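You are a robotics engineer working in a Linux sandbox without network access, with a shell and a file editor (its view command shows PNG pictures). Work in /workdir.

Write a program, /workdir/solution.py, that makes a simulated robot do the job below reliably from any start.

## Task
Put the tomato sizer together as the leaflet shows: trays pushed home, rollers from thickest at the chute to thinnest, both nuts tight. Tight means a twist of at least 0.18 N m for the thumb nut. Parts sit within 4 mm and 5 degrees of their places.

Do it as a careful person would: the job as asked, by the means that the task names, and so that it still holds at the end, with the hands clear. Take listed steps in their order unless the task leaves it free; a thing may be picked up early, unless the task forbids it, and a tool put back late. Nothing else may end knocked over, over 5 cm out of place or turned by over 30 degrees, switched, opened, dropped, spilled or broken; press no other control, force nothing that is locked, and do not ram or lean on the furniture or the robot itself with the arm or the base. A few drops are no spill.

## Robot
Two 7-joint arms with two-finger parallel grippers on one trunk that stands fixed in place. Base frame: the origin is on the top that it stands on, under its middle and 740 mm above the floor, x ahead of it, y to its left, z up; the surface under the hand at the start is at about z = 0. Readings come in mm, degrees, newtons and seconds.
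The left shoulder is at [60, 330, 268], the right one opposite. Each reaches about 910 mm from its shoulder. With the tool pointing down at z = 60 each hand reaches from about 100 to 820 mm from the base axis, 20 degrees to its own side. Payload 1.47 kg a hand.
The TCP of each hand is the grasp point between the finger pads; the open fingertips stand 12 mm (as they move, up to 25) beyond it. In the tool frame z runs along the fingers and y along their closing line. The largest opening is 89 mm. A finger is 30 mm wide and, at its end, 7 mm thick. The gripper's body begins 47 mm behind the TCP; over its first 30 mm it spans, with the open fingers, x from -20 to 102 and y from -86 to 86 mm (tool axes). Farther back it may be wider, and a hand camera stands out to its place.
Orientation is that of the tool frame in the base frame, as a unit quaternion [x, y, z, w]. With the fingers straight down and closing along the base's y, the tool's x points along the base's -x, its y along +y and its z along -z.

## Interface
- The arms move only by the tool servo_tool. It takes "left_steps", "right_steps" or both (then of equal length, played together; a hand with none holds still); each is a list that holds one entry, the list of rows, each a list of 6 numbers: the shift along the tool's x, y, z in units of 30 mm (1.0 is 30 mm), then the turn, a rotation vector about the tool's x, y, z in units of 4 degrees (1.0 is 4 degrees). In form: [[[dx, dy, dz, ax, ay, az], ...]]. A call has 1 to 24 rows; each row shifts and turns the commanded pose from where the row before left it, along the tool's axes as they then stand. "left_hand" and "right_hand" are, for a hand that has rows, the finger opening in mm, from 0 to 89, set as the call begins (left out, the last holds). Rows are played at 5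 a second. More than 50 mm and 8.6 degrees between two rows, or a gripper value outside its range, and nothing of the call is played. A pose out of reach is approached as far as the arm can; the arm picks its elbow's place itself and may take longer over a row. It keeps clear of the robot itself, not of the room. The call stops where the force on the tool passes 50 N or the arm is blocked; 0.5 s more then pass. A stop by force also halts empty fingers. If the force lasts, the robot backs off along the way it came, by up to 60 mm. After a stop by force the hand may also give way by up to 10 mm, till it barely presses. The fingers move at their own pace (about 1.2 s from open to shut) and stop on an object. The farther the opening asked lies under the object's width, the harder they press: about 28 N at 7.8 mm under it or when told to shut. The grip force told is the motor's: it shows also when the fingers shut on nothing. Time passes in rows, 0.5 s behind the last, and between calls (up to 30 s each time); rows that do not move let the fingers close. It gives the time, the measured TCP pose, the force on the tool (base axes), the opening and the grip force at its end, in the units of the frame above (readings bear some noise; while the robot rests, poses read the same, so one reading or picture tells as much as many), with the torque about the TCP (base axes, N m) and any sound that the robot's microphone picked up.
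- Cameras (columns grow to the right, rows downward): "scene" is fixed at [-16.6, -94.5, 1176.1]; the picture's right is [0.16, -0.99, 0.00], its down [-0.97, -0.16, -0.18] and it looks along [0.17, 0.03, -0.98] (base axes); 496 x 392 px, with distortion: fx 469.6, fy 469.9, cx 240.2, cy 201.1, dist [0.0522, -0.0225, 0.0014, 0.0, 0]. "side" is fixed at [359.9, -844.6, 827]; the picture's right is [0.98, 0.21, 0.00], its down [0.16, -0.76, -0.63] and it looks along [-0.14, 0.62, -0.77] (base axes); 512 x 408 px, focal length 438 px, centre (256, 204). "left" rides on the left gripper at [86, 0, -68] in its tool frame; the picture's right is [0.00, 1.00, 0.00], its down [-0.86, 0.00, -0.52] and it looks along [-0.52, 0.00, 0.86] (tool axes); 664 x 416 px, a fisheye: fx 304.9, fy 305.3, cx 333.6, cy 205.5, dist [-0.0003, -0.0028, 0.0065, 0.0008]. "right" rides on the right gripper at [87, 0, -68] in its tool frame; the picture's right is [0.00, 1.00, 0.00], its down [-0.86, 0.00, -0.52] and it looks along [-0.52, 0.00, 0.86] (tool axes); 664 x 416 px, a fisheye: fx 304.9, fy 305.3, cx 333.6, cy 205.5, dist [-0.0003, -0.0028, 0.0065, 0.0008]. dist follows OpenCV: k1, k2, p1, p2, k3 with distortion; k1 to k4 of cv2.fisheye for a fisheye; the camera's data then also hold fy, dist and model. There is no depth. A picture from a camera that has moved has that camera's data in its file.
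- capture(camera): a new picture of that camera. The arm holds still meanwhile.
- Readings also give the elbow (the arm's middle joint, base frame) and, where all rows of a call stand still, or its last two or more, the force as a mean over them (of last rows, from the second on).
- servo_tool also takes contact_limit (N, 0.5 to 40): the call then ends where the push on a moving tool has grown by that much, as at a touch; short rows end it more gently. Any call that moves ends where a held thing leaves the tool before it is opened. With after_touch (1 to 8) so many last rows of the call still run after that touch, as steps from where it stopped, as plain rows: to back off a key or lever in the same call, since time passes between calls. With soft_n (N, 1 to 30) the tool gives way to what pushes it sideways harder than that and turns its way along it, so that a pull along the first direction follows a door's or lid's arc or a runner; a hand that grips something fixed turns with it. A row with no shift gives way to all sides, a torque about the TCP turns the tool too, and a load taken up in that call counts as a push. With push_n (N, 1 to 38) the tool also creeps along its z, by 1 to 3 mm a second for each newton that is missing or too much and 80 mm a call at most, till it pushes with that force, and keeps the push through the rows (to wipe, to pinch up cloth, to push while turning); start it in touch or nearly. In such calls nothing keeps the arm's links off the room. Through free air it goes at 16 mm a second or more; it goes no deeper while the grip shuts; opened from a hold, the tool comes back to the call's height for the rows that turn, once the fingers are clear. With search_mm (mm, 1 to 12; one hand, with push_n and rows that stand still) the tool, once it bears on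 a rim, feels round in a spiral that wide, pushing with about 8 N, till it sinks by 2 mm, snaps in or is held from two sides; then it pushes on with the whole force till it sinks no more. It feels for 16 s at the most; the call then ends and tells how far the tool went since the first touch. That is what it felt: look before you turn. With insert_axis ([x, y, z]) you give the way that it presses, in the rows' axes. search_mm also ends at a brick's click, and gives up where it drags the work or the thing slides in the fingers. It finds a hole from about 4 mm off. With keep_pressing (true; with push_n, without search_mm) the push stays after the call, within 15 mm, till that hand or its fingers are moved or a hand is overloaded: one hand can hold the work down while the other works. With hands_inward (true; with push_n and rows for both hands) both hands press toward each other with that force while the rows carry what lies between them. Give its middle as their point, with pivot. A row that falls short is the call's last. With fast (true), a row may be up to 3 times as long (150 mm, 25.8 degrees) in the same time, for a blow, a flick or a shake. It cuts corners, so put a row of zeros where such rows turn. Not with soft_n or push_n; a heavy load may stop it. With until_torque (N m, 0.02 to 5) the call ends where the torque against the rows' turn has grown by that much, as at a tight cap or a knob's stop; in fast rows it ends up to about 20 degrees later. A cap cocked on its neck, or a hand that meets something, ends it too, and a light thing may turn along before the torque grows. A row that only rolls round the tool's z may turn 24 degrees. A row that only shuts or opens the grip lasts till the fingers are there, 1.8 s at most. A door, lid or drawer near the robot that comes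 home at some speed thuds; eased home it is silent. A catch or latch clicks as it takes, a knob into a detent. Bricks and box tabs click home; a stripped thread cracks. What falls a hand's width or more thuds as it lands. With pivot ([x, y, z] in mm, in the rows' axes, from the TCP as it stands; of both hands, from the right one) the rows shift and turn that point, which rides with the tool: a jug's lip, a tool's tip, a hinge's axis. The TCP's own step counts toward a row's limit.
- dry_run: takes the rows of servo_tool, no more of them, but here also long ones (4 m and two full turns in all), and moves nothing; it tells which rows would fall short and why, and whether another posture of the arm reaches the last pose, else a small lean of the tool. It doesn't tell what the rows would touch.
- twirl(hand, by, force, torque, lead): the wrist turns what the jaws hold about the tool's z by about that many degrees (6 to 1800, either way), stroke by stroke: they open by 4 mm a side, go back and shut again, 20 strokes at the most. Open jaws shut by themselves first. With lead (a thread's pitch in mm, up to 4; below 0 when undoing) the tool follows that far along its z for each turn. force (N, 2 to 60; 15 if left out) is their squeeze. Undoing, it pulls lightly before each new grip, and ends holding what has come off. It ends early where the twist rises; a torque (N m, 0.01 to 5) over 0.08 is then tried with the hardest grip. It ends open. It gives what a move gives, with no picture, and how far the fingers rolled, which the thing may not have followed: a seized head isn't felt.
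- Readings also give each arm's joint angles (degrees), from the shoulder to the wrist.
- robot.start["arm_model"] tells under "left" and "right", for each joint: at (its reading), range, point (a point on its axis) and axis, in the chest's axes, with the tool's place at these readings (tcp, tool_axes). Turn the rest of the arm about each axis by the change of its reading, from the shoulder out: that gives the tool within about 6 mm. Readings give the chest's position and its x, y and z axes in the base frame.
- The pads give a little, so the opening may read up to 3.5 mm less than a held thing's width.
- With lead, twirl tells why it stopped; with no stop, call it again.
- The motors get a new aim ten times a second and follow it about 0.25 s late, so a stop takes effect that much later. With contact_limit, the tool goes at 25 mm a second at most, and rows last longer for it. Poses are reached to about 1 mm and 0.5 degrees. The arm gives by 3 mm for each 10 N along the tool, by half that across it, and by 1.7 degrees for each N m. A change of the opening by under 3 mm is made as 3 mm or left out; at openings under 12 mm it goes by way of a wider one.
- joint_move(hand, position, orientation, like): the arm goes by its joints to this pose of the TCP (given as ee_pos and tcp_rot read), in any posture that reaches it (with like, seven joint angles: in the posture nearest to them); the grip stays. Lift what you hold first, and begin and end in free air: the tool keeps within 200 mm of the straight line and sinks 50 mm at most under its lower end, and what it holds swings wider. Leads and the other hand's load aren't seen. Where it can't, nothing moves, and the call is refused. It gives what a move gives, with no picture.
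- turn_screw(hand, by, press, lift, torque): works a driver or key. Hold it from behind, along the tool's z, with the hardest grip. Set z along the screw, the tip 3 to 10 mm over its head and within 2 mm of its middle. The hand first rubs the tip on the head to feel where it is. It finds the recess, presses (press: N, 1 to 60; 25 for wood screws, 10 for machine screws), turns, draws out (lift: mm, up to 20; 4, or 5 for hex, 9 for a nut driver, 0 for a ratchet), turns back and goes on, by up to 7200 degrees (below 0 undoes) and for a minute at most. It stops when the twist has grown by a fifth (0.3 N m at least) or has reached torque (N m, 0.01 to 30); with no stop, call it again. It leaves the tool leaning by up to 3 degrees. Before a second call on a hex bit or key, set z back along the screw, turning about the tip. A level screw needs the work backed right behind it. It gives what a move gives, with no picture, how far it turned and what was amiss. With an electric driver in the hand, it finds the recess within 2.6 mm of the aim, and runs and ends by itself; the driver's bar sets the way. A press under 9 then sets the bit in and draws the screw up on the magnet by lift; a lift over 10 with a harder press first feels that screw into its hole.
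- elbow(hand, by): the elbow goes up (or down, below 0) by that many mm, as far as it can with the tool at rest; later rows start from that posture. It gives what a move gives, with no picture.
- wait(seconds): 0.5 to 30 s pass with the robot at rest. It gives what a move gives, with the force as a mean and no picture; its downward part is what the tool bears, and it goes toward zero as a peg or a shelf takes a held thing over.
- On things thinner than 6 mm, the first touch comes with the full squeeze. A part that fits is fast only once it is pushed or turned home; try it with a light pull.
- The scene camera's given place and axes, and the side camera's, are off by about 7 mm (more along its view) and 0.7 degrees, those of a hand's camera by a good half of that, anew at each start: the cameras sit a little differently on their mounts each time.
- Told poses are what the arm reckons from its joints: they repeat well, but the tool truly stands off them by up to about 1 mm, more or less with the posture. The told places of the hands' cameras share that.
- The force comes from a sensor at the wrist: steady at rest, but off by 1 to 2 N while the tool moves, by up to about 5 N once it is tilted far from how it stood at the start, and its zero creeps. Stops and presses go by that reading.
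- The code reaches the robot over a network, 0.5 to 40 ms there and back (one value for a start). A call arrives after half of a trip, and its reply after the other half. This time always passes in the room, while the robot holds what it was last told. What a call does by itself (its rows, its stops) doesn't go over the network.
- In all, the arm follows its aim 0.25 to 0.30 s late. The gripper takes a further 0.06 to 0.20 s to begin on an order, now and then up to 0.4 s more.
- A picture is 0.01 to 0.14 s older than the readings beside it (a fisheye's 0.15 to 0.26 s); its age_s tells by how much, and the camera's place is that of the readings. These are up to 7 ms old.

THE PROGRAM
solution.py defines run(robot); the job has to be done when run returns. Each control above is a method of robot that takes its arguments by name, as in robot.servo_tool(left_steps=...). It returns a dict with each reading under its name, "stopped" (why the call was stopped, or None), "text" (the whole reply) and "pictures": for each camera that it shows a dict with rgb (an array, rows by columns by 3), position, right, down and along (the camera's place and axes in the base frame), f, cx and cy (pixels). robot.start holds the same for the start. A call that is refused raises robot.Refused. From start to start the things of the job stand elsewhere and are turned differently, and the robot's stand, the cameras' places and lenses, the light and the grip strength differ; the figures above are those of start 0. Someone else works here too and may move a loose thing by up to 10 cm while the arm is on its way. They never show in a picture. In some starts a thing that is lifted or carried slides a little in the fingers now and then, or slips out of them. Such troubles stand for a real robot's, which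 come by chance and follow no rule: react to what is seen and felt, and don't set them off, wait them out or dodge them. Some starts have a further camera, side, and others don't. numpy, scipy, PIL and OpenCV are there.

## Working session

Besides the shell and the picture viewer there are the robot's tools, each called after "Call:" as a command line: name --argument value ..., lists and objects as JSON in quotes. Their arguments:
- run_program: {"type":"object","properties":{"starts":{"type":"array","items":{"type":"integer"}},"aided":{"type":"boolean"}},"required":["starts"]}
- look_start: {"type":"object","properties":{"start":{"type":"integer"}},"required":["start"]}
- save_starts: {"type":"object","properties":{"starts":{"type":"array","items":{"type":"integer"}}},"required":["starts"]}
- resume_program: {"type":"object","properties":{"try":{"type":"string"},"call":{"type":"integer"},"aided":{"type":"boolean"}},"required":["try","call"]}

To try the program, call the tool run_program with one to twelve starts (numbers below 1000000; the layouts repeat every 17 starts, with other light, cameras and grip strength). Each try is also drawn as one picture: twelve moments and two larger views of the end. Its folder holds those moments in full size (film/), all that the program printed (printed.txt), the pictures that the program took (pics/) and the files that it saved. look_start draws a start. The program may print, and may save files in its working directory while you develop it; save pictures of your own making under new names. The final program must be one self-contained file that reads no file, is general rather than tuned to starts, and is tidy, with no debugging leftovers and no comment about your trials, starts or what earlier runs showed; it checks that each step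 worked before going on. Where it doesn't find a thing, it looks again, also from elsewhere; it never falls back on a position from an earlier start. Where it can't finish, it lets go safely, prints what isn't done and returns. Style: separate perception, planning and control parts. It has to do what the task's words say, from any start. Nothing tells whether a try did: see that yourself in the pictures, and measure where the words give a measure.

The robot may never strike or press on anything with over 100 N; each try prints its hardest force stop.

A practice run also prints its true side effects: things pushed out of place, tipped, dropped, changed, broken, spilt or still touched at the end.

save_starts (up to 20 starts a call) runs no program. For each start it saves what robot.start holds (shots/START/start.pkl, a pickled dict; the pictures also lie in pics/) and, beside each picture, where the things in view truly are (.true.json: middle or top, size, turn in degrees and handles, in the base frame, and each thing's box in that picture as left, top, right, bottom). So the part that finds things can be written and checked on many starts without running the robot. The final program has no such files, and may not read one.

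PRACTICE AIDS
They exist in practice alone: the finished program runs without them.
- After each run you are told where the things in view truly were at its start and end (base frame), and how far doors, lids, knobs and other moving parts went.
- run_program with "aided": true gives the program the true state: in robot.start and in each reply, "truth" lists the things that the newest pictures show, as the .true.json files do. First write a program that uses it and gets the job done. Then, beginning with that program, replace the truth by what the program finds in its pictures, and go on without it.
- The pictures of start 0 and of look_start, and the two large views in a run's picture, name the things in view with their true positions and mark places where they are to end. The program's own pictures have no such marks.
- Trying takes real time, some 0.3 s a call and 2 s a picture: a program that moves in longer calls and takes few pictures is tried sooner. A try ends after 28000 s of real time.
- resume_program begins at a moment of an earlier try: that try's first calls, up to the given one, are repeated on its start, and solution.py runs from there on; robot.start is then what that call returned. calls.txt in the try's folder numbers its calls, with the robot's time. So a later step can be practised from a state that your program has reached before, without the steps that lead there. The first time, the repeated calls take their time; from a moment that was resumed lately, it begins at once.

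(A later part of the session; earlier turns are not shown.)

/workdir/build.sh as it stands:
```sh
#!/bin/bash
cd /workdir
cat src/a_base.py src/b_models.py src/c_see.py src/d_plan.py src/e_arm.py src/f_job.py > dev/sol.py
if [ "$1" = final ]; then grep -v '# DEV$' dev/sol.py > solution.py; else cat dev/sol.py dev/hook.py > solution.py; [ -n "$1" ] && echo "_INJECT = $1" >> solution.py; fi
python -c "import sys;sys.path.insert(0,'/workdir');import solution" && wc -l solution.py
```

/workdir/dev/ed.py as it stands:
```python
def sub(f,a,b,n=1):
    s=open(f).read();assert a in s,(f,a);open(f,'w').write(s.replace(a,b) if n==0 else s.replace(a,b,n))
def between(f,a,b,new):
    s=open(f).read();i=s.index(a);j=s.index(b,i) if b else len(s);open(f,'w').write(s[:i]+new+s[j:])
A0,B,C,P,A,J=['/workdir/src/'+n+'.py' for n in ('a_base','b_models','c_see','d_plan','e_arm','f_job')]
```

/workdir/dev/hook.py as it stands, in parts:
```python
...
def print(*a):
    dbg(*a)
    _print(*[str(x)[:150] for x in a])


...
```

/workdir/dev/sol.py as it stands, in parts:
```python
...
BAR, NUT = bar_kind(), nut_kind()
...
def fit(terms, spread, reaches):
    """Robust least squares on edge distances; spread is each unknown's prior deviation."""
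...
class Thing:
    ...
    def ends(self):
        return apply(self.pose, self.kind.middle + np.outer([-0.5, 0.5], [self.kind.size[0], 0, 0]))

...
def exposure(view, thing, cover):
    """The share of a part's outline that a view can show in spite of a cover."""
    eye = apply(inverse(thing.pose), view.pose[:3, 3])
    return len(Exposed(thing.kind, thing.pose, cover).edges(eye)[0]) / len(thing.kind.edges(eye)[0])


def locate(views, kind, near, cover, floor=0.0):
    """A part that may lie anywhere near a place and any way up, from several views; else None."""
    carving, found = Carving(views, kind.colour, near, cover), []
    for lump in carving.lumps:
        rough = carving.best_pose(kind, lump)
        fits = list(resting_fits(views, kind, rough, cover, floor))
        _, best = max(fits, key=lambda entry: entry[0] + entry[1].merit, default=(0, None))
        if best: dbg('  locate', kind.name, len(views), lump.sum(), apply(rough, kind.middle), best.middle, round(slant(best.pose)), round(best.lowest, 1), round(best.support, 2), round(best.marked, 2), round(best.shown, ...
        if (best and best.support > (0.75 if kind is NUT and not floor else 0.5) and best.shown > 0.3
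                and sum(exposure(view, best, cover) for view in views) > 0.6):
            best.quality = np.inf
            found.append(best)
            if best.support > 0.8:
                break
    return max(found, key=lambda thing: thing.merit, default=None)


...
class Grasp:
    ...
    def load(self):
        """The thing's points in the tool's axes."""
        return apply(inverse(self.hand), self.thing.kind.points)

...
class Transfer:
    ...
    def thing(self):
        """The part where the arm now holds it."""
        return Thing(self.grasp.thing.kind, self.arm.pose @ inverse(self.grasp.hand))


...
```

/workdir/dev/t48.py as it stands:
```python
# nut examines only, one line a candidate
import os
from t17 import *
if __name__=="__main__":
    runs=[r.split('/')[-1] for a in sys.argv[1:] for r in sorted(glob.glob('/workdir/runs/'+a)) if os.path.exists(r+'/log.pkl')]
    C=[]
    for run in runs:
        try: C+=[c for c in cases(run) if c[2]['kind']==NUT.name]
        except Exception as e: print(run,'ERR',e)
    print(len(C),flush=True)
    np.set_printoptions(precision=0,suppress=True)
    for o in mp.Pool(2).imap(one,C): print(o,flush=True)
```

```bash
cd /workdir/dev && cp -r ../src src_v6 && cat > e29.py <<'E'
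from ed import *
sub(C,'''def locate(views, kind, near, cover, floor=0.0):''','''def convincing(views, thing, cover, floor):
    """Whether to believe a fit. Dark corners can pass for a nut, so one that isn't in the open has to fit well."""
    exposed = np.mean([exposure(view, thing, cover) for view in views])
    if thing.kind is NUT and not floor:
        return exposed > 0.3 and thing.support > (0.62 if exposed > 0.9 and thing.lowest < 1 else 0.78)
    return exposed > 0.2 and thing.support > 0.5


def locate(views, kind, near, cover, floor=0.0):''')
sub(C,'''        if (best and best.support > (0.75 if kind is NUT and not floor else 0.5) and best.shown > 0.3
                and sum(exposure(view, best, cover) for view in views) > 0.6):
''','''        if best and best.shown > 0.3 and convincing(views, best, cover, floor):
''')
E
python e29.py && cd .. && ./build.sh && cd dev && OMP_NUM_THREADS=1 timeout 500 python t48.py '037*' 2>&1 | grep -v '^  ' | grep OK; cat t36.py | head -30
```

```text
2470 solution.py
037_start73 15 thumb nut 4s OK truth []
037_start73 33 thumb nut 4s OK truth []
037_start73 51 thumb nut 4s OK truth []
037_start73 179 thumb nut 5s OK truth []
037_start73 207 thumb nut 5s OK truth []
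037_start73 235 thumb nut 6s OK truth []
037_start73 250 thumb nut 5s OK truth []
037_start73 278 thumb nut 5s OK truth []
037_start73 293 thumb nut 5s OK truth []
from t17 import *
def two(c):
    run,i,r,V,T=c;sol.dbg=lambda *a:None
    S=restore(r);t=locate_nut_in_rack(mk(r,V),S.rack,S.cover('black'))
    e=t and T and min(T,key=lambda x:np.linalg.norm(x[0]-t.middle))
    return 'ok' if e and np.linalg.norm(e[0]-t.middle)<3 and abs(slant(t.pose)-e[1])<10 else 'bad' if e else f'unlisted {run} {t.middle.round()}' if t else 'miss' if T else 'empty'
if __name__=='__main__':
    print(collections.Counter(mp.Pool(2).imap(two,pickle.load(open('/tmp/rack.pkl','rb')))))
```

```bash
cd /workdir && ./build.sh final && md5sum solution.py && grep -n "dbg\|note(\|inject\|DEV\|_tb\|pickle\|open(" solution.py; awk 'length>120' solution.py | wc -l; python -m pyflakes solution.py 2>/dev/null | head; rm -rf dev/src_v7; cp -r src dev/src_v7
```

```text
2320 solution.py
b0192956488e39298bb96935ca2c13a9  solution.py
0
```

Call:
run_program --starts '[81,82,83,84,85,86,87,88,89,90,91,92]'

```text
start 81: the program ran to its end; ended at 923 s after 349 calls; force stops 0; side effects: none; picture: runs/038_start81/film.png
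truly, at the start (base frame, mm): catch tray middle [232.0, -315.0, 17.0], turned 86.0 degrees; catch tray middle [282.0, -450.0, 17.0], turned 77.0 degrees; catch tray middle [206.0, -208.0, 17.0], turned 111.0 degrees; thickest roller middle [383.0, 280.0, 30.0], turned -77.0 degrees; thick roller middle [355.0, 393.0, 30.0], turned -77.0 degrees; thin roller middle [396.0, 224.0, 30.0], turned -77.0 degrees; thinnest roller middle [369.0, 337.0, 30.0], turned -77.0 degrees; keeper bar middle [410.0, -360.0, 6.0], turned -90.0 degrees; keeper bar middle [576.0, -394.0, 6.0], turned -134.0 degrees; thumb nut middle [547.0, 206.0, 9.0], turned -57.0 degrees; thumb nut middle [609.0, 234.0, 9.0], turned -99.0 degrees; leaflet middle [598.0, -59.0, 133.0], turned -99.0 degrees; roller rack middle [376.0, 308.0, 17.0], turned -77.0 degrees
truly, at the end (base frame, mm): catch tray middle [377.0, 2.0, 21.0], turned -90.0 degrees; catch tray middle [377.0, -56.0, 21.0], turned -90.0 degrees; catch tray middle [377.0, -114.0, 21.0], turned -90.0 degrees; thickest roller middle [400.0, 29.0, 70.0], turned -90.0 degrees; thick roller middle [400.0, -27.0, 70.0], turned -90.0 degrees; thin roller middle [401.0, -83.0, 70.0], turned -90.0 degrees; thinnest roller middle [400.0, -139.0, 70.0], turned -90.0 degrees; keeper bar middle [348.0, -55.0, 84.0], turned -90.0 degrees; keeper bar middle [452.0, -56.0, 84.0], turned -90.0 degrees; thumb nut middle [452.0, -55.0, 99.0], turned -146.0 degrees; thumb nut middle [348.0, -55.0, 99.0], turned 144.0 degrees; guide roller middle [265.0, 560.0, 25.0], turned -90.0 degrees; guide roller middle [265.0, 490.0, 25.0], turned -90.0 degrees; retaining cap middle [345.0, 560.0, 8.0], turned -90.0 degrees; retaining cap middle [345.0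, 490.0, 8.0], turned -90.0 degrees; peel plate middle [425.0, 525.0, 36.0], turned -90.0 degrees
The sizer is put together.

start 82: the program ran to its end; ended at 1053 s after 403 calls; force stops 0; side effects: none; picture: runs/038_start82/film.png
truly, at the start (base frame, mm): catch tray middle [187.0, -518.0, 17.0], turned -95.0 degrees; catch tray middle [237.0, -699.0, 17.0], turned 57.0 degrees; catch tray middle [219.0, -309.0, 17.0], turned -164.0 degrees; thickest roller middle [182.0, -89.0, 30.0], turned -97.0 degrees; thick roller middle [197.0, 26.0, 30.0], turned -97.0 degrees; thin roller middle [175.0, -146.0, 30.0], turned -97.0 degrees; thinnest roller middle [189.0, -31.0, 30.0], turned -97.0 degrees; keeper bar middle [400.0, -572.0, 6.0], turned -90.0 degrees; keeper bar middle [588.0, -604.0, 6.0], turned -145.0 degrees; thumb nut middle [481.0, 55.0, 9.0], turned 147.0 degrees; thumb nut middle [350.0, 91.0, 9.0], turned 14.0 degrees; roller rack middle [186.0, -61.0, 17.0], turned -97.0 degrees; leaflet middle [621.0, -260.0, 133.0], turned -89.0 degrees
truly, at the end (base frame, mm): catch tray middle [377.0, -197.0, 21.0], turned -90.0 degrees; catch tray middle [377.0, -256.0, 21.0], turned -90.0 degrees; catch tray middle [377.0, -313.0, 21.0], turned -90.0 degrees; thickest roller middle [400.0, -171.0, 70.0], turned -90.0 degrees; thick roller middle [400.0, -227.0, 70.0], turned -90.0 degrees; thin roller middle [400.0, -284.0, 70.0], turned -90.0 degrees; thinnest roller middle [399.0, -339.0, 70.0], turned -90.0 degrees; keeper bar middle [453.0, -255.0, 84.0], turned 90.0 degrees; keeper bar middle [349.0, -255.0, 84.0], turned -90.0 degrees; thumb nut middle [452.0, -255.0, 99.0], turned 75.0 degrees; thumb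 nut middle [348.0, -255.0, 99.0], turned -59.0 degrees; hub flange middle [280.0, 775.0, 25.0], turned -90.0 degrees; basil label roll middle [275.0, 890.0, 23.0], turned -90.0 degrees; guide roller middle [265.0, 360.0, 25.0], turned -90.0 degrees; cover flange middle [420.0, 775.0, 9.0], turned -90.0 degrees
Trying again: the part slipped out of the right hand.
Trying again: the fingers don't get down to the keeper bar.
The sizer is put together.

start 83: the program ran to its end; ended at 982 s after 366 calls; force stops 0; side effects: none; picture: runs/038_start83/film.png
truly, at the start (base frame, mm): catch tray middle [247.0, -462.0, 17.0], turned -99.0 degrees; catch tray middle [281.0, -569.0, 17.0], turned -95.0 degrees; catch tray middle [218.0, -332.0, 17.0], turned -117.0 degrees; thickest roller middle [254.0, 141.0, 30.0], turned -60.0 degrees; thick roller middle [196.0, 242.0, 30.0], turned -60.0 degrees; thin roller middle [283.0, 91.0, 30.0], turned -60.0 degrees; thinnest roller middle [225.0, 192.0, 30.0], turned -60.0 degrees; keeper bar middle [444.0, -505.0, 6.0], turned -88.0 degrees; keeper bar middle [486.0, -289.0, 6.0], turned -90.0 degrees; thumb nut middle [448.0, 130.0, 9.0], turned 54.0 degrees; thumb nut middle [540.0, 132.0, 9.0], turned 142.0 degrees; roller rack middle [240.0, 166.0, 17.0], turned -60.0 degrees; leaflet middle [621.0, -172.0, 133.0], turned -92.0 degrees
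truly, at the end (base frame, mm): catch tray middle [377.0, -98.0, 21.0], turned -90.0 degrees; catch tray middle [377.0, -155.0, 21.0], turned -90.0 degrees; catch tray middle [377.0, -213.0, 21.0], turned -90.0 degrees; thickest roller middle [401.0, -71.0, 70.0], turned -90.0 degrees; thick roller middle [400.0, -127.0, 70.0], turned 90.0 degrees; thin roller middle [400.0, -184.0, 70.0], turned -90.0 degrees; thinnest roller middle [400.0, -239.0, 70.0], turned 90.0 degrees; keeper bar middle [452.0, -156.0, 84.0], turned 90.0 degrees; keeper bar middle [348.0, -155.0, 84.0], turned 90.0 degrees; thumb nut middle [452.0, -155.0, 99.0], turned 132.0 degrees; thumb nut middle [348.0, -155.0, 99.0], turned 56.0 degrees; guide roller middle [265.0, 460.0, 25.0], turned -90.0 degrees; hub flange middle [280.0, 875.0, 25.0], turned -90.0 degrees; guide roller middle [265.0, 390.0, 25.0], turned -90.0 degrees; retaining cap middle [345.0, 460.0, 8.0], turned -90.0 degrees
The sizer is put together.

start 84: the program ran to its end; ended at 980 s after 366 calls; force stops 0; side effects: none; picture: runs/038_start84/film.png
truly, at the start (base frame, mm): catch tray middle [207.0, -370.0, 17.0], turned -71.0 degrees; catch tray middle [104.0, -479.0, 17.0], turned -103.0 degrees; catch tray middle [130.0, -179.0, 17.0], turned -152.0 degrees; thickest roller middle [232.0, 206.0, 30.0], turned -120.0 degrees; thick roller middle [291.0, 306.0, 30.0], turned -120.0 degrees; thin roller middle [203.0, 156.0, 30.0], turned -120.0 degrees; thinnest roller middle [262.0, 256.0, 30.0], turned -120.0 degrees; keeper bar middle [337.0, -446.0, 6.0], turned -90.0 degrees; keeper bar middle [466.0, -488.0, 6.0], turned 36.0 degrees; thumb nut middle [387.0, 122.0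, 9.0], turned 12.0 degrees; thumb nut middle [558.0, 194.0, 9.0], turned -98.0 degrees; leaflet middle [567.0, -126.0, 133.0], turned -89.0 degrees; roller rack middle [247.0, 231.0, 17.0], turned -120.0 degrees
truly, at the end (base frame, mm): catch tray middle [327.0, -47.0, 21.0], turned -90.0 degrees; catch tray middle [327.0, -105.0, 21.0], turned -90.0 degrees; catch tray middle [327.0, -163.0, 21.0], turned -90.0 degrees; thickest roller middle [351.0, -21.0, 70.0], turned -90.0 degrees; thick roller middle [349.0, -77.0, 70.0], turned -90.0 degrees; thin roller middle [351.0, -133.0, 70.0], turned -90.0 degrees; thinnest roller middle [351.0, -189.0, 70.0], turned -90.0 degrees; keeper bar middle [298.0, -105.0, 84.0], turned 90.0 degrees; keeper bar middle [402.0, -105.0, 84.0], turned 90.0 degrees; thumb nut middle [298.0, -105.0, 99.0], turned -89.0 degrees; thumb nut middle [402.0, -105.0, 99.0], turned -114.0 degrees; guide roller middle [215.0, 510.0, 25.0], turned -90.0 degrees; guide roller middle [215.0, 440.0, 25.0], turned -90.0 degrees; retaining cap middle [295.0, 510.0, 8.0], turned -90.0 degrees; peel plate middle [375.0, 475.0, 36.0], turned -90.0 degrees; retaining cap middle [295.0, 440.0, 8.0], turned -90.0 degrees
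The sizer is put together.

start 85: the program ran to its end; ended at 1037 s after 386 calls; force stops 0; side effects: none; picture: runs/038_start85/film.png
truly, at the start (base frame, mm): catch tray middle [262.0, -387.0, 17.0], turned -93.0 degrees; catch tray middle [179.0, -525.0, 17.0], turned -21.0 degrees; catch tray middle [118.0, -190.0, 17.0], turned 42.0 degrees; thickest roller middle [286.0, 252.0, 30.0], turned -117.0 degrees; thick roller middle [338.0, 355.0, 30.0], turned -117.0 degrees; thin roller middle [259.0, 200.0, 30.0], turned -117.0 degrees; thinnest roller middle [312.0, 304.0, 30.0], turned -117.0 degrees; keeper bar middle [366.0, -418.0, 6.0], turned -92.0 degrees; keeper bar middle [420.0, -410.0, 6.0], turned -89.0 degrees; thumb nut middle [395.0, 95.0, 9.0], turned 100.0 degrees; thumb nut middle [475.0, 181.0, 9.0], turned 122.0 degrees; roller rack middle [299.0, 277.0, 17.0], turned -117.0 degrees; leaflet middle [579.0, -105.0, 133.0], turned -90.0 degrees
truly, at the end (base frame, mm): catch tray middle [327.0, -48.0, 21.0], turned -90.0 degrees; catch tray middle [327.0, -106.0, 21.0], turned -90.0 degrees; catch tray middle [327.0, -163.0, 21.0], turned -90.0 degrees; thickest roller middle [350.0, -21.0, 70.0], turned -90.0 degrees; thick roller middle [350.0, -77.0, 70.0], turned -90.0 degrees; thin roller middle [350.0, -133.0, 70.0], turned -90.0 degrees; thinnest roller middle [349.0, -190.0, 70.0], turned -90.0 degrees; keeper bar middle [403.0, -105.0, 84.0], turned 90.0 degrees; keeper bar middle [298.0, -104.0, 84.0], turned 90.0 degrees; thumb nut middle [298.0, -105.0, 99.0], turned 2.0 degrees; thumb nut middle [402.0, -105.0, 99.0], turned 64.0 degrees; guide roller middle [215.0, 510.0, 25.0],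 turned -90.0 degrees; guide roller middle [215.0, 440.0, 25.0], turned -90.0 degrees; retaining cap middle [295.0, 510.0, 8.0], turned -90.0 degrees; retaining cap middle [295.0, 440.0, 8.0], turned -90.0 degrees; peel plate middle [375.0, 475.0, 36.0], turned -90.0 degrees
The sizer is put together.

start 86: the program ran to its end; ended at 975 s after 357 calls; force stops 0; side effects: none; picture: runs/038_start86/film.png
truly, at the start (base frame, mm): catch tray middle [296.0, -610.0, 17.0], turned -89.0 degrees; catch tray middle [238.0, -776.0, 17.0], turned 154.0 degrees; catch tray middle [203.0, -415.0, 17.0], turned 134.0 degrees; thickest roller middle [229.0, -52.0, 30.0], turned -50.0 degrees; thick roller middle [155.0, 38.0, 30.0], turned -50.0 degrees; thin roller middle [266.0, -96.0, 30.0], turned -50.0 degrees; thinnest roller middle [192.0, -7.0, 30.0], turned -50.0 degrees; keeper bar middle [416.0, -622.0, 6.0], turned -98.0 degrees; keeper bar middle [480.0, -620.0, 6.0], turned 93.0 degrees; thumb nut middle [439.0, -84.0, 9.0], turned -82.0 degrees; thumb nut middle [643.0, -35.0, 9.0], turned 125.0 degrees; roller rack middle [211.0, -30.0, 17.0], turned -50.0 degrees
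truly, at the end (base frame, mm): catch tray middle [377.0, -297.0, 21.0], turned -90.0 degrees; catch tray middle [377.0, -355.0, 21.0], turned -90.0 degrees; catch tray middle [377.0, -413.0, 21.0], turned -90.0 degrees; thickest roller middle [400.0, -271.0, 70.0], turned -90.0 degrees; thick roller middle [399.0, -327.0, 70.0], turned -91.0 degrees; thin roller middle [399.0, -384.0, 70.0], turned -90.0 degrees; thinnest roller middle [399.0, -440.0, 70.0], turned -90.0 degrees; keeper bar middle [452.0, -355.0, 84.0], turned -90.0 degrees; keeper bar middle [348.0, -356.0, 84.0], turned 90.0 degrees; thumb nut middle [452.0, -355.0, 99.0], turned -133.0 degrees; thumb nut middle [348.0, -355.0, 99.0], turned 80.0 degrees
Trying again: the tray didn't come down on the plate.
The sizer is put together.

start 87: the program ran to its end; ended at 932 s after 351 calls; force stops 0; side effects: none; picture: runs/038_start87/film.png
truly, at the start (base frame, mm): catch tray middle [201.0, -246.0, 17.0], turned -101.0 degrees; catch tray middle [264.0, -367.0, 17.0], turned -132.0 degrees; catch tray middle [227.0, -96.0, 17.0], turned -99.0 degrees; thickest roller middle [216.0, 242.0, 30.0], turned -105.0 degrees; thick roller middle [245.0, 354.0, 30.0], turned -105.0 degrees; thin roller middle [201.0, 186.0, 30.0], turned -105.0 degrees; thinnest roller middle [231.0, 298.0, 30.0], turned -105.0 degrees; keeper bar middle [405.0, -337.0, 6.0], turned -93.0 degrees; keeper bar middle [446.0, -304.0, 6.0], turned -91.0 degrees; thumb nut middle [587.0, 341.0, 9.0], turned 25.0 degrees; thumb nut middle [557.0, 414.0, 9.0], turned -143.0 degrees; roller rack middle [223.0, 270.0, 17.0], turned -105.0 degrees; leaflet middle [591.0, 58.0, 133.0], turned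 -87.0 degrees
truly, at the end (base frame, mm): catch tray middle [377.0, 102.0, 21.0], turned -90.0 degrees; catch tray middle [377.0, 44.0, 21.0], turned -90.0 degrees; catch tray middle [377.0, -14.0, 21.0], turned -90.0 degrees; thickest roller middle [401.0, 128.0, 70.0], turned -90.0 degrees; thick roller middle [400.0, 72.0, 70.0], turned -90.0 degrees; thin roller middle [401.0, 17.0, 70.0], turned -90.0 degrees; thinnest roller middle [401.0, -39.0, 70.0], turned -90.0 degrees; keeper bar middle [452.0, 45.0, 84.0], turned -90.0 degrees; keeper bar middle [348.0, 45.0, 84.0], turned -90.0 degrees; thumb nut middle [452.0, 45.0, 99.0], turned 10.0 degrees; thumb nut middle [348.0, 45.0, 99.0], turned 132.0 degrees; guide roller middle [265.0, 660.0, 25.0], turned -90.0 degrees; guide roller middle [265.0, 590.0, 25.0], turned -90.0 degrees; retaining cap middle [345.0, 660.0, 8.0], turned -90.0 degrees; retaining cap middle [345.0, 590.0, 8.0], turned -90.0 degrees; peel plate middle [425.0, 625.0, 36.0], turned -90.0 degrees
The sizer is put together.

start 88: the program ran to its end; ended at 1105 s after 477 calls; force stops 0; side effects: none; picture: runs/038_start88/film.png
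truly, at the start (base frame, mm): catch tray middle [343.0, -479.0, 17.0], turned -14.0 degrees; catch tray middle [80.0, -499.0, 17.0], turned -105.0 degrees; catch tray middle [198.0, -207.0, 17.0], turned 23.0 degrees; thickest roller middle [226.0, 166.0, 30.0], turned -127.0 degrees; thick roller middle [295.0, 259.0, 30.0], turned -127.0 degrees; thin roller middle [192.0, 119.0, 30.0], turned -127.0 degrees; thinnest roller middle [261.0, 212.0, 30.0], turned -127.0 degrees; keeper bar middle [420.0, -462.0, 6.0], turned -91.0 degrees; keeper bar middle [475.0, -492.0, 6.0], turned -90.0 degrees; thumb nut middle [473.0, 47.0, 9.0], turned 103.0 degrees; thumb nut middle [494.0, 176.0, 9.0], turned -45.0 degrees; roller rack middle [243.0, 189.0, 17.0], turned -127.0 degrees; leaflet middle [610.0, -175.0, 133.0], turned -90.0 degrees
truly, at the end (base frame, mm): catch tray middle [377.0, -98.0, 21.0], turned -90.0 degrees; catch tray middle [377.0, -156.0, 21.0], turned -90.0 degrees; catch tray middle [377.0, -213.0, 21.0], turned -90.0 degrees; thickest roller middle [400.0, -71.0, 70.0], turned -90.0 degrees; thick roller middle [400.0, -127.0, 70.0], turned -90.0 degrees; thin roller middle [400.0, -184.0, 70.0], turned -90.0 degrees; thinnest roller middle [401.0, -238.0, 70.0], turned 90.0 degrees; keeper bar middle [452.0, -155.0, 84.0], turned 90.0 degrees; keeper bar middle [348.0, -155.0, 84.0], turned 90.0 degrees; thumb nut middle [348.0, -155.0, 99.0], turned 65.0 degrees; thumb nut middle [452.0, -155.0, 99.0], turned -86.0 degrees; guide roller middle [265.0, 460.0, 25.0], turned -90.0 degrees; guide roller middle [265.0, 390.0, 25.0], turned -90.0 degrees; retaining cap middle [345.0, 460.0, 8.0], turned -90.0 degrees
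The sizer is put together.

start 89: the program ran to its end; ended at 990 s after 415 calls; force stops 0; side effects: none; picture: runs/038_start89/film.png
truly, at the start (base frame, mm): catch tray middle [220.0, -467.0, 17.0], turned 63.0 degrees; catch tray middle [292.0, -624.0, 17.0], turned -40.0 degrees; catch tray middle [252.0, -316.0, 17.0], turned 53.0 degrees; thickest roller middle [186.0, 98.0, 30.0], turned -106.0 degrees; thick roller middle [217.0, 209.0, 30.0], turned -106.0 degrees; thin roller middle [170.0, 42.0, 30.0], turned -106.0 degrees; thinnest roller middle [201.0, 153.0, 30.0], turned -106.0 degrees; keeper bar middle [420.0, -456.0, 6.0], turned -85.0 degrees; keeper bar middle [614.0, -536.0, 6.0], turned -133.0 degrees; thumb nut middle [422.0, 74.0, 9.0], turned 35.0 degrees; thumb nut middle [323.0, 175.0, 9.0], turned -98.0 degrees; roller rack middle [193.0, 125.0, 17.0], turned -106.0 degrees; leaflet middle [621.0, -173.0, 133.0], turned -87.0 degrees
truly, at the end (base frame, mm): catch tray middle [377.0, -97.0, 21.0], turned -90.0 degrees; catch tray middle [377.0, -154.0, 21.0], turned -90.0 degrees; catch tray middle [377.0, -213.0, 21.0], turned -90.0 degrees; thickest roller middle [400.0, -71.0, 70.0], turned -90.0 degrees; thick roller middle [400.0, -127.0, 70.0], turned -90.0 degrees; thin roller middle [401.0, -183.0, 70.0], turned -90.0 degrees; thinnest roller middle [400.0, -239.0, 70.0], turned 90.0 degrees; keeper bar middle [452.0, -155.0, 84.0], turned 90.0 degrees; keeper bar middle [348.0, -156.0, 84.0], turned -90.0 degrees; thumb nut middle [348.0, -155.0, 99.0], turned -156.0 degrees; thumb nut middle [452.0, -155.0, 99.0], turned -21.0 degrees; guide roller middle [265.0, 460.0, 25.0],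 turned -90.0 degrees; guide roller middle [265.0, 390.0, 25.0], turned -90.0 degrees; retaining cap middle [345.0, 460.0, 8.0], turned -90.0 degrees
The sizer is put together.

start 90: the program ran to its end; ended at 941 s after 354 calls; force stops 0; side effects: none; picture: runs/038_start90/film.png
truly, at the start (base frame, mm): catch tray middle [198.0, -286.0, 17.0], turned -112.0 degrees; catch tray middle [400.0, -244.0, 17.0], turned -117.0 degrees; catch tray middle [171.0, -119.0, 17.0], turned 143.0 degrees; thickest roller middle [281.0, 317.0, 30.0], turned -65.0 degrees; thick roller middle [231.0, 422.0, 30.0], turned -65.0 degrees; thin roller middle [305.0, 264.0, 30.0], turned -65.0 degrees; thinnest roller middle [256.0, 369.0, 30.0], turned -65.0 degrees; keeper bar middle [338.0, -413.0, 6.0], turned -11.0 degrees; keeper bar middle [524.0, -348.0, 6.0], turned -93.0 degrees; thumb nut middle [531.0, 285.0, 9.0], turned -97.0 degrees; thumb nut middle [457.0, 387.0, 9.0], turned -148.0 degrees; roller rack middle [269.0, 342.0, 17.0], turned -65.0 degrees; leaflet middle [606.0, 23.0, 133.0], turned -90.0 degrees; guide roller middle [265.0, 590.0, 25.0], turned -90.0 degrees; retaining cap middle [345.0, 590.0, 8.0], turned -90.0 degrees; peel plate middle [425.0, 625.0, 36.0], turned -90.0 degrees
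truly, at the end (base frame, mm): catch tray middle [377.0, 103.0, 21.0], turned -90.0 degrees; catch tray middle [377.0, 45.0, 21.0], turned -90.0 degrees; catch tray middle [377.0, -13.0, 21.0], turned -90.0 degrees; thickest roller middle [400.0, 130.0, 70.0], turned -90.0 degrees; thick roller middle [401.0, 73.0, 70.0], turned -90.0 degrees; thin roller middle [400.0, 17.0, 70.0], turned -90.0 degrees; thinnest roller middle [400.0, -40.0, 70.0], turned -90.0 degrees; keeper bar middle [349.0, 45.0, 84.0], turned 90.0 degrees; keeper bar middle [453.0, 46.0, 84.0], turned -90.0 degrees; thumb nut middle [348.0, 45.0, 99.0], turned -169.0 degrees; thumb nut middle [452.0, 45.0, 99.0], turned 138.0 degrees; guide roller middle [265.0, 660.0, 25.0], turned -90.0 degrees; guide roller middle [265.0, 590.0, 25.0], turned -90.0 degrees; retaining cap middle [345.0, 660.0, 8.0], turned -90.0 degrees; retaining cap middle [345.0, 590.0, 8.0], turned -90.0 degrees; peel plate middle [425.0, 625.0, 36.0], turned -90.0 degrees
The sizer is put together.

start 91: the program ran to its end; ended at 949 s after 359 calls; force stops 0; side effects: none; picture: runs/038_start91/film.png
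truly, at the start (base frame, mm): catch tray middle [256.0, -358.0, 17.0], turned -69.0 degrees; catch tray middle [343.0, -504.0, 17.0], turned 10.0 degrees; catch tray middle [161.0, -108.0, 17.0], turned -135.0 degrees; thickest roller middle [280.0, 209.0, 30.0], turned -74.0 degrees; thick roller middle [247.0, 320.0, 30.0], turned -74.0 degrees; thin roller middle [296.0, 153.0, 30.0], turned -74.0 degrees; thinnest roller middle [264.0, 264.0, 30.0], turned -74.0 degrees; keeper bar middle [433.0, -404.0, 6.0], turned -83.0 degrees; keeper bar middle [492.0, -312.0, 6.0], turned -95.0 degrees; thumb nut middle [429.0, 163.0, 9.0], turned 133.0 degrees; thumb nut middle [395.0, 342.0, 9.0], turned 36.0 degrees; roller rack middle [272.0, 236.0, 17.0], turned -74.0 degrees; leaflet middle [629.0, -55.0, 133.0], turned -90.0 degrees
truly, at the end (base frame, mm): catch tray middle [377.0, 3.0, 21.0], turned -90.0 degrees; catch tray middle [377.0, -56.0, 21.0], turned -90.0 degrees; catch tray middle [377.0, -113.0, 21.0], turned -90.0 degrees; thickest roller middle [400.0, 29.0, 70.0], turned -90.0 degrees; thick roller middle [399.0, -26.0, 70.0], turned -90.0 degrees; thin roller middle [400.0, -83.0, 70.0], turned -90.0 degrees; thinnest roller middle [400.0, -139.0, 70.0], turned 90.0 degrees; keeper bar middle [453.0, -54.0, 84.0], turned 90.0 degrees; keeper bar middle [348.0, -54.0, 84.0], turned -90.0 degrees; thumb nut middle [348.0, -55.0, 99.0], turned -44.0 degrees; thumb nut middle [452.0, -55.0, 99.0], turned -50.0 degrees; guide roller middle [265.0, 560.0, 25.0], turned -90.0 degrees; guide roller middle [265.0, 490.0, 25.0], turned -90.0 degrees; retaining cap middle [345.0, 560.0, 8.0], turned -90.0 degrees; retaining cap middle [345.0, 490.0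, 8.0], turned -90.0 degrees; peel plate middle [425.0, 525.0, 36.0], turned -90.0 degrees
The sizer is put together.

start 92: the program ran to its end; ended at 968 s after 378 calls; force stops 0; side effects: none; picture: runs/038_start92/film.png
truly, at the start (base frame, mm): catch tray middle [314.0, -376.0, 17.0], turned -103.0 degrees; catch tray middle [227.0, -510.0, 17.0], turned -79.0 degrees; catch tray middle [159.0, -193.0, 17.0], turned 152.0 degrees; thickest roller middle [243.0, 218.0, 30.0], turned -86.0 degrees; thick roller middle [235.0, 334.0, 30.0], turned -86.0 degrees; thin roller middle [247.0, 160.0, 30.0], turned -86.0 degrees; thinnest roller middle [239.0, 276.0, 30.0], turned -86.0 degrees; keeper bar middle [419.0, -382.0, 6.0], turned -94.0 degrees; keeper bar middle [513.0, -385.0, 6.0], turned -71.0 degrees; thumb nut middle [342.0, 186.0, 9.0], turned 83.0 degrees; thumb nut middle [366.0, 336.0, 9.0], turned 87.0 degrees; leaflet middle [603.0, -33.0, 133.0], turned -87.0 degrees; roller rack middle [241.0, 246.0, 17.0], turned -86.0 degrees
truly, at the end (base frame, mm): catch tray middle [377.0, 2.0, 21.0], turned -90.0 degrees; catch tray middle [377.0, -55.0, 21.0], turned -90.0 degrees; catch tray middle [377.0, -113.0, 21.0], turned -90.0 degrees; thickest roller middle [399.0, 29.0, 70.0], turned -90.0 degrees; thick roller middle [400.0, -27.0, 70.0], turned -90.0 degrees; thin roller middle [401.0, -84.0, 70.0], turned -90.0 degrees; thinnest roller middle [400.0, -139.0, 70.0], turned 90.0 degrees; keeper bar middle [453.0, -55.0, 84.0], turned -90.0 degrees; keeper bar middle [348.0, -55.0, 84.0], turned 90.0 degrees; thumb nut middle [348.0, -55.0, 99.0], turned 43.0 degrees; thumb nut middle [452.0,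 -55.0, 99.0], turned 44.0 degrees; guide roller middle [265.0, 560.0, 25.0], turned -90.0 degrees; guide roller middle [265.0, 490.0, 25.0], turned -90.0 degrees; retaining cap middle [345.0, 490.0, 8.0], turned -90.0 degrees; peel plate middle [425.0, 525.0, 36.0], turned -90.0 degrees; plate stand middle [425.0, 525.0, 8.0], turned -90.0 degrees
Trying again: the fingers didn't close on the red tray.
The sizer is put together.
```

```bash
cd /workdir && ls runs/038_start86 runs/038_start86/film | head -40; for s in 81 82 83 84 85 86 87 88 89 90 91 92; do echo -n "$s: "; grep -c "torque asked" runs/038_start$s/calls.txt; done; grep twirl runs/038_start81/calls.txt | cut -c1-260; sed -n 1,3p runs/038_start86/calls.txt | cut -c1-250
```

```text
runs/038_start86:
calls.txt
film
film.png
pics
printed.txt
solution.py

runs/038_start86/film:
00_0s.png
01_24s.png
02_72s.png
03_94s.png
04_149s.png
05_184s.png
06_275s.png
07_339s.png
08_476s.png
09_587s.png
10_906s.png
11_975s.png
81: 0
82: 0
83: 0
84: 0
85: 0
86: 0
87: 0
88: 0
89: 0
90: 0
91: 0
92: 0
296 600.2 s twirl
297 662.6 s twirl
298 687.3 s twirl
324 791.3 s twirl
325 853.8 s twirl
326 878.4 s twirl
1 4.4 s servo_tool
2 9.8 s servo_tool
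3 14.0 s servo_tool
```

View /workdir/runs/038_start86/film.png

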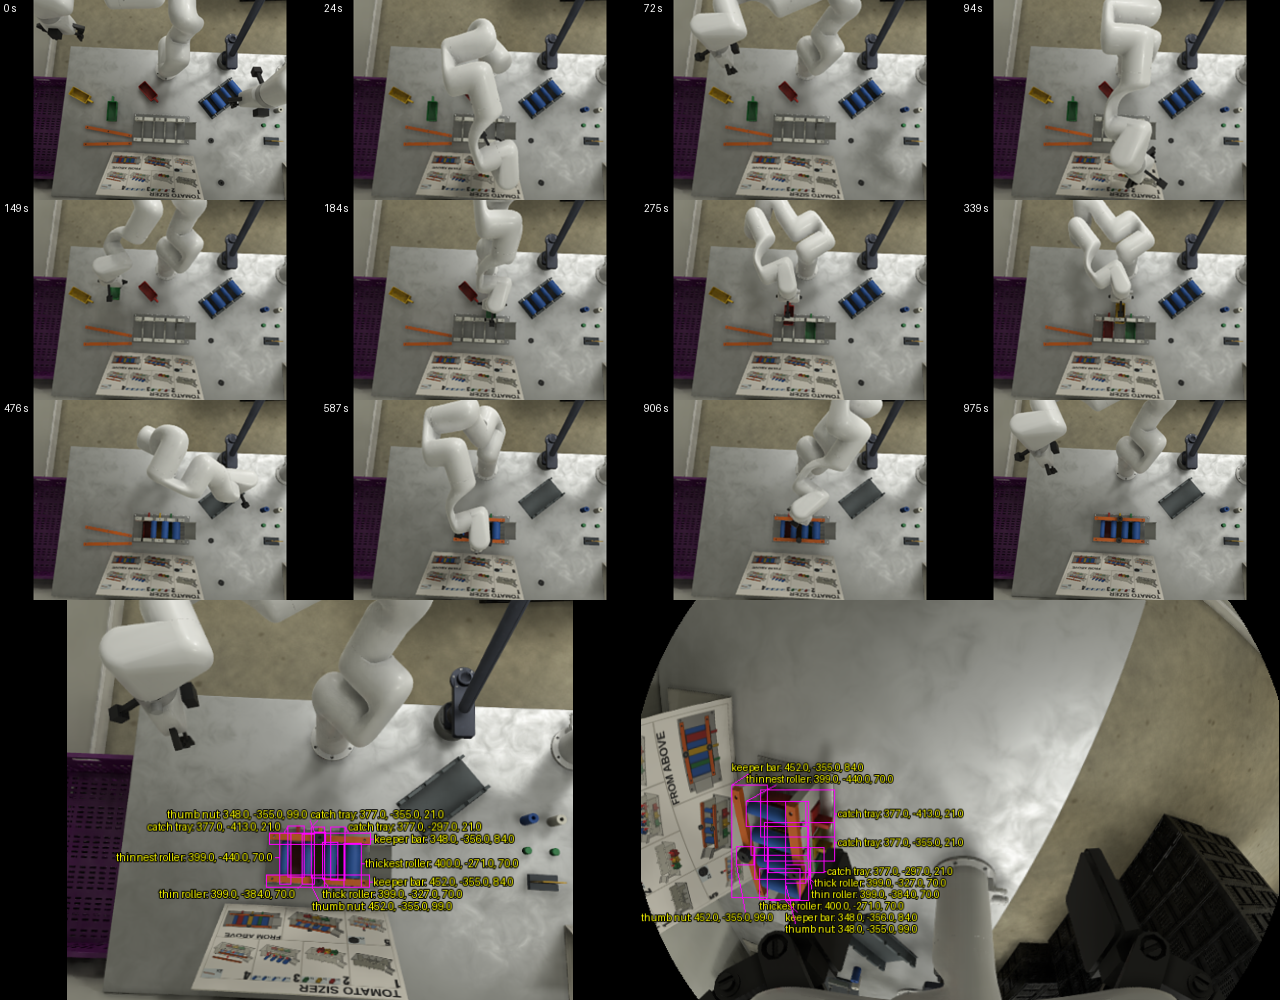

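```bash
cd /workdir && cat > dev/ends.py <<'E'
import sys,glob,cv2,numpy as np
ims=[]
for run in sorted(glob.glob('/workdir/runs/'+sys.argv[1])):
    P=sorted(glob.glob(run+'/pics/*_left.png')+glob.glob(run+'/pics/*_right.png'))
    im=cv2.imread(P[-3])[70:330,172:492]
    im=np.clip(255*(im/255.)**.8,0,255).astype(np.uint8)
    cv2.putText(im,run.split('start')[-1],(5,20),0,.7,(0,255,255),2);ims.append(im)
while len(ims)%4: ims.append(ims[0]*0)
cv2.imwrite('/workdir/v/ends.png',np.vstack([np.hstack(ims[i:i+4]) for i in range(0,len(ims),4)]))
E
python dev/ends.py '038*'; ls runs/038_start86/pics | head -80 | tr '\n' ' '
```

```text
000_left.json 000_left.png 000_right.json 000_right.png 000_scene.json 000_scene.png 000_side.json 000_side.png 005_scene.json 005_scene.png 006_side.json 006_side.png 011_right.json 011_right.png 016_right.json 016_right.png 022_right.json 022_right.png 028_right.json 028_right.png 038_left.json 038_left.png 048_right.json 048_right.png 053_right.json 053_right.png 059_right.json 059_right.png 064_right.json 064_right.png 070_right.json 070_right.png 076_right.json 076_right.png 082_right.json 082_right.png 103_right.json 103_right.png 109_right.json 109_right.png 115_right.json 115_right.png 132_right.json 132_right.png 138_right.json 138_right.png 144_right.json 144_right.png 151_right.json 151_right.png 168_right.json 168_right.png 173_right.json 173_right.png 178_right.json 178_right.png 184_right.json 184_right.png 200_right.json 200_right.png 205_right.json 205_right.png 213_right.json 213_right.png 221_right.json 221_right.png 225_right.json 225_right.png 234_right.json 234_right.png 243_right.json 243_right.png 247_right.json 247_right.png 256_right.json 256_right.png 263_right.json 263_right.png 267_right.json 267_right.png 
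```

View /workdir/v/ends.png

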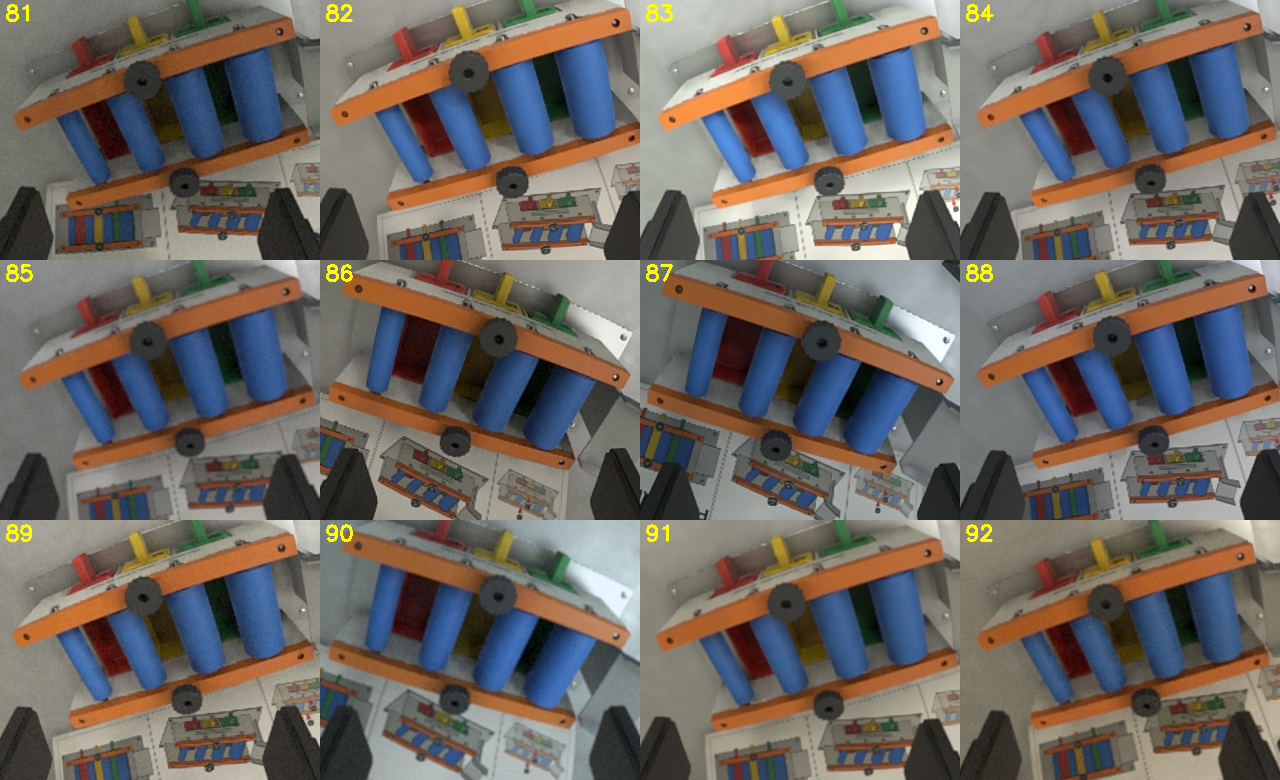

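```bash
cd /workdir && sed -n 74,135p runs/038_start86/calls.txt | awk '{printf "%s:%s:%s ", $1,$2,substr($4,1,3)}'; echo; cat runs/038_start86/printed.txt; python - <<'E'
import cv2,numpy as np,json
R='/workdir/runs/038_start86/pics/'
ims=[]
for n in (76,82,103,109,115,132):
    im=cv2.imread(R+f'{n:03d}_right.png');im=np.clip(255*(im/255.)**.8,0,255).astype(np.uint8)
    j=json.load(open(R+f'{n:03d}_right.json'));print(n,np.round(j['position']))
    cv2.putText(im,str(n),(5,20),0,.7,(0,255,255),2);ims.append(im)
cv2.imwrite('/workdir/v/m1.png',np.vstack([np.hstack(ims[i:i+2]) for i in (0,2,4)]))
E
grep -n "def touch_down" -A22 src/e_arm.py
```

```text
74:155.1:ser 75:156.7:ser 76:157.7:ser 77:159.1:ser 78:160.2:ser 79:163.3:dry 80:164.9:ser 81:165.9:wai 82:165.9:cap 83:167.8:ser 84:171.8:ser 85:173.7:ser 86:174.7:wai 87:174.7:cap 88:176.5:ser 89:177.8:ser 90:183.4:ser 91:184.4:wai 92:184.4:cap 93:185.4:ser 94:187.6:ser 95:189.2:ser 96:192.1:ser 97:193.3:ser 98:194.9:ser 99:195.2:dry 100:197.0:ser 101:200.6:ser 102:205.8:ser 103:209.0:ser 104:210.8:ser 105:212.6:ser 106:213.6:wai 107:213.6:cap 108:232.9:dry 109:238.3:ser 110:240.3:ser 111:241.3:wai 112:241.3:cap 113:243.1:ser 114:247.1:ser 115:249.1:ser 116:250.1:wai 117:250.1:cap 118:251.8:ser 119:253.2:ser 120:258.7:ser 121:260.7:ser 122:261.7:wai 123:261.7:cap 124:262.7:ser 125:265.0:ser 126:265.8:ser 127:269.6:ser 128:270.6:ser 129:272.1:ser 130:272.4:dry 131:274.6:ser 132:278.4:ser 133:281.8:ser 134:284.5:ser 135:286.3:ser 
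Trying again: the tray didn't come down on the plate.
The sizer is put together.
76 [ 376. -608.  107.]
82 [ 347. -297.  123.]
103 [ 280. -595.  160.]
109 [ 280. -596.   89.]
115 [ 362. -298.  107.]
132 [ 374. -296.  193.]
109:    def touch_down(self, target, beyond=4.0, force=3.0):
110-        """Lowers the tool till it bears. Returns how far above the target that was."""
111-        self.move(shift(z=-beyond) @ target, 2, contact_limit=force)
112-        return self.pose[2, 3] - target[2, 3]
113-
114-    def feel(self, force):
115-        """Presses down and feels round for the place where the held part sinks in."""
116-        down = self.aim[:3, :3].T @ [0, 0, -1]
117-        return self.play([self.aim] * 3, push_n=force, search_mm=4, insert_axis=down.tolist())
118-
119-    def twirl(self, **options):
120-        self.read(self.robot.twirl(hand=self.side, **options))
121-        self.aim, self.rolled = self.pose, float(re.search(r"fingers rolled: (\S+)", self.reply["text"])[1])
122-        return self.reply["stopped"]
123-
124-    def untwist(self, target, joints):
125-        """Goes by the joints to a pose, in the posture nearest to these joint angles."""
126-        self.read(self.robot.joint_move(hand=self.side, position=target[:3, 3].tolist(), like=joints,
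127-                                        orientation=Rotation.from_matrix(target[:3, :3]).as_quat().tolist()))
128-        self.aim = self.pose
129-
130-    def look(self):
131-        self.read(self.robot.wait(seconds=0.5))
```

View /workdir/v/m1.png

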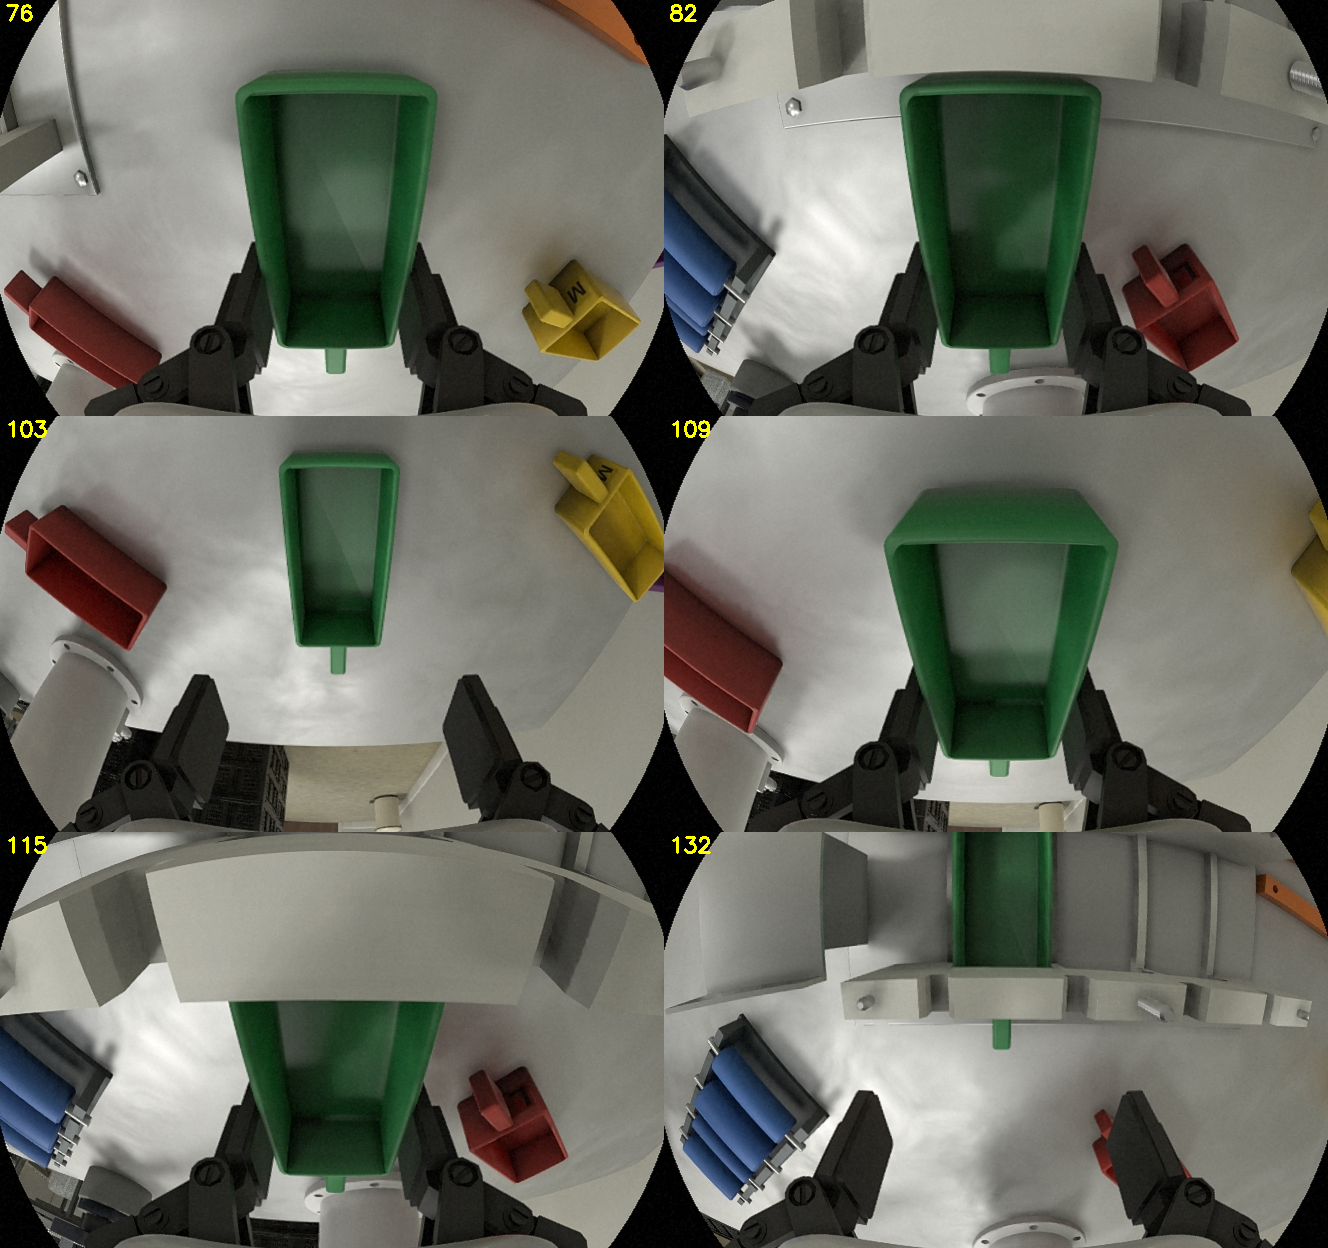

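```bash
cd /workdir && cp solution.py dev/final_v7.py && cat > solution.py <<'E'
def run(robot):
    print(robot.start["text"][:900])
    r = robot.servo_tool(right_steps=[[[0,0,0,0,0,0]]*3])
    print(r["right_ee_pos"], r["right_contact_force"], r["right_ft_torque"])
    for k in range(3):
        r = robot.servo_tool(right_steps=[[[0,0,1/30,0,0,0]]+[[0,0,0,0,0,0]]*2])
        print(r["right_ee_pos"], r["right_contact_force"], r["right_ft_torque"])
E
python - <<'E'
import json,numpy as np
for n in (76,82,109,115):
    j=json.load(open(f'/workdir/runs/038_start86/pics/{n:03d}_right.json'))
    R=np.array([j['right'],j['down'],j['along']]).T
    C=np.array([[0,1,0],[-.86,0,-.52],[-.52,0,.86]]).T
    T=R@np.linalg.inv(C);print(n,np.round(np.array(j['position'])-T@[87,0,-68],1),np.round(T[:,2],2))
E
```

```text
76 [ 289.3 -610.5   38.8] [ 0.   -0.   -0.99]
82 [ 260.4 -297.8   55.2] [ 0. -0. -1.]
109 [ 183.4 -596.2   37.6] [-0.17  0.   -0.98]
115 [ 264.7 -298.1   54.9] [-0.17  0.   -0.98]
```

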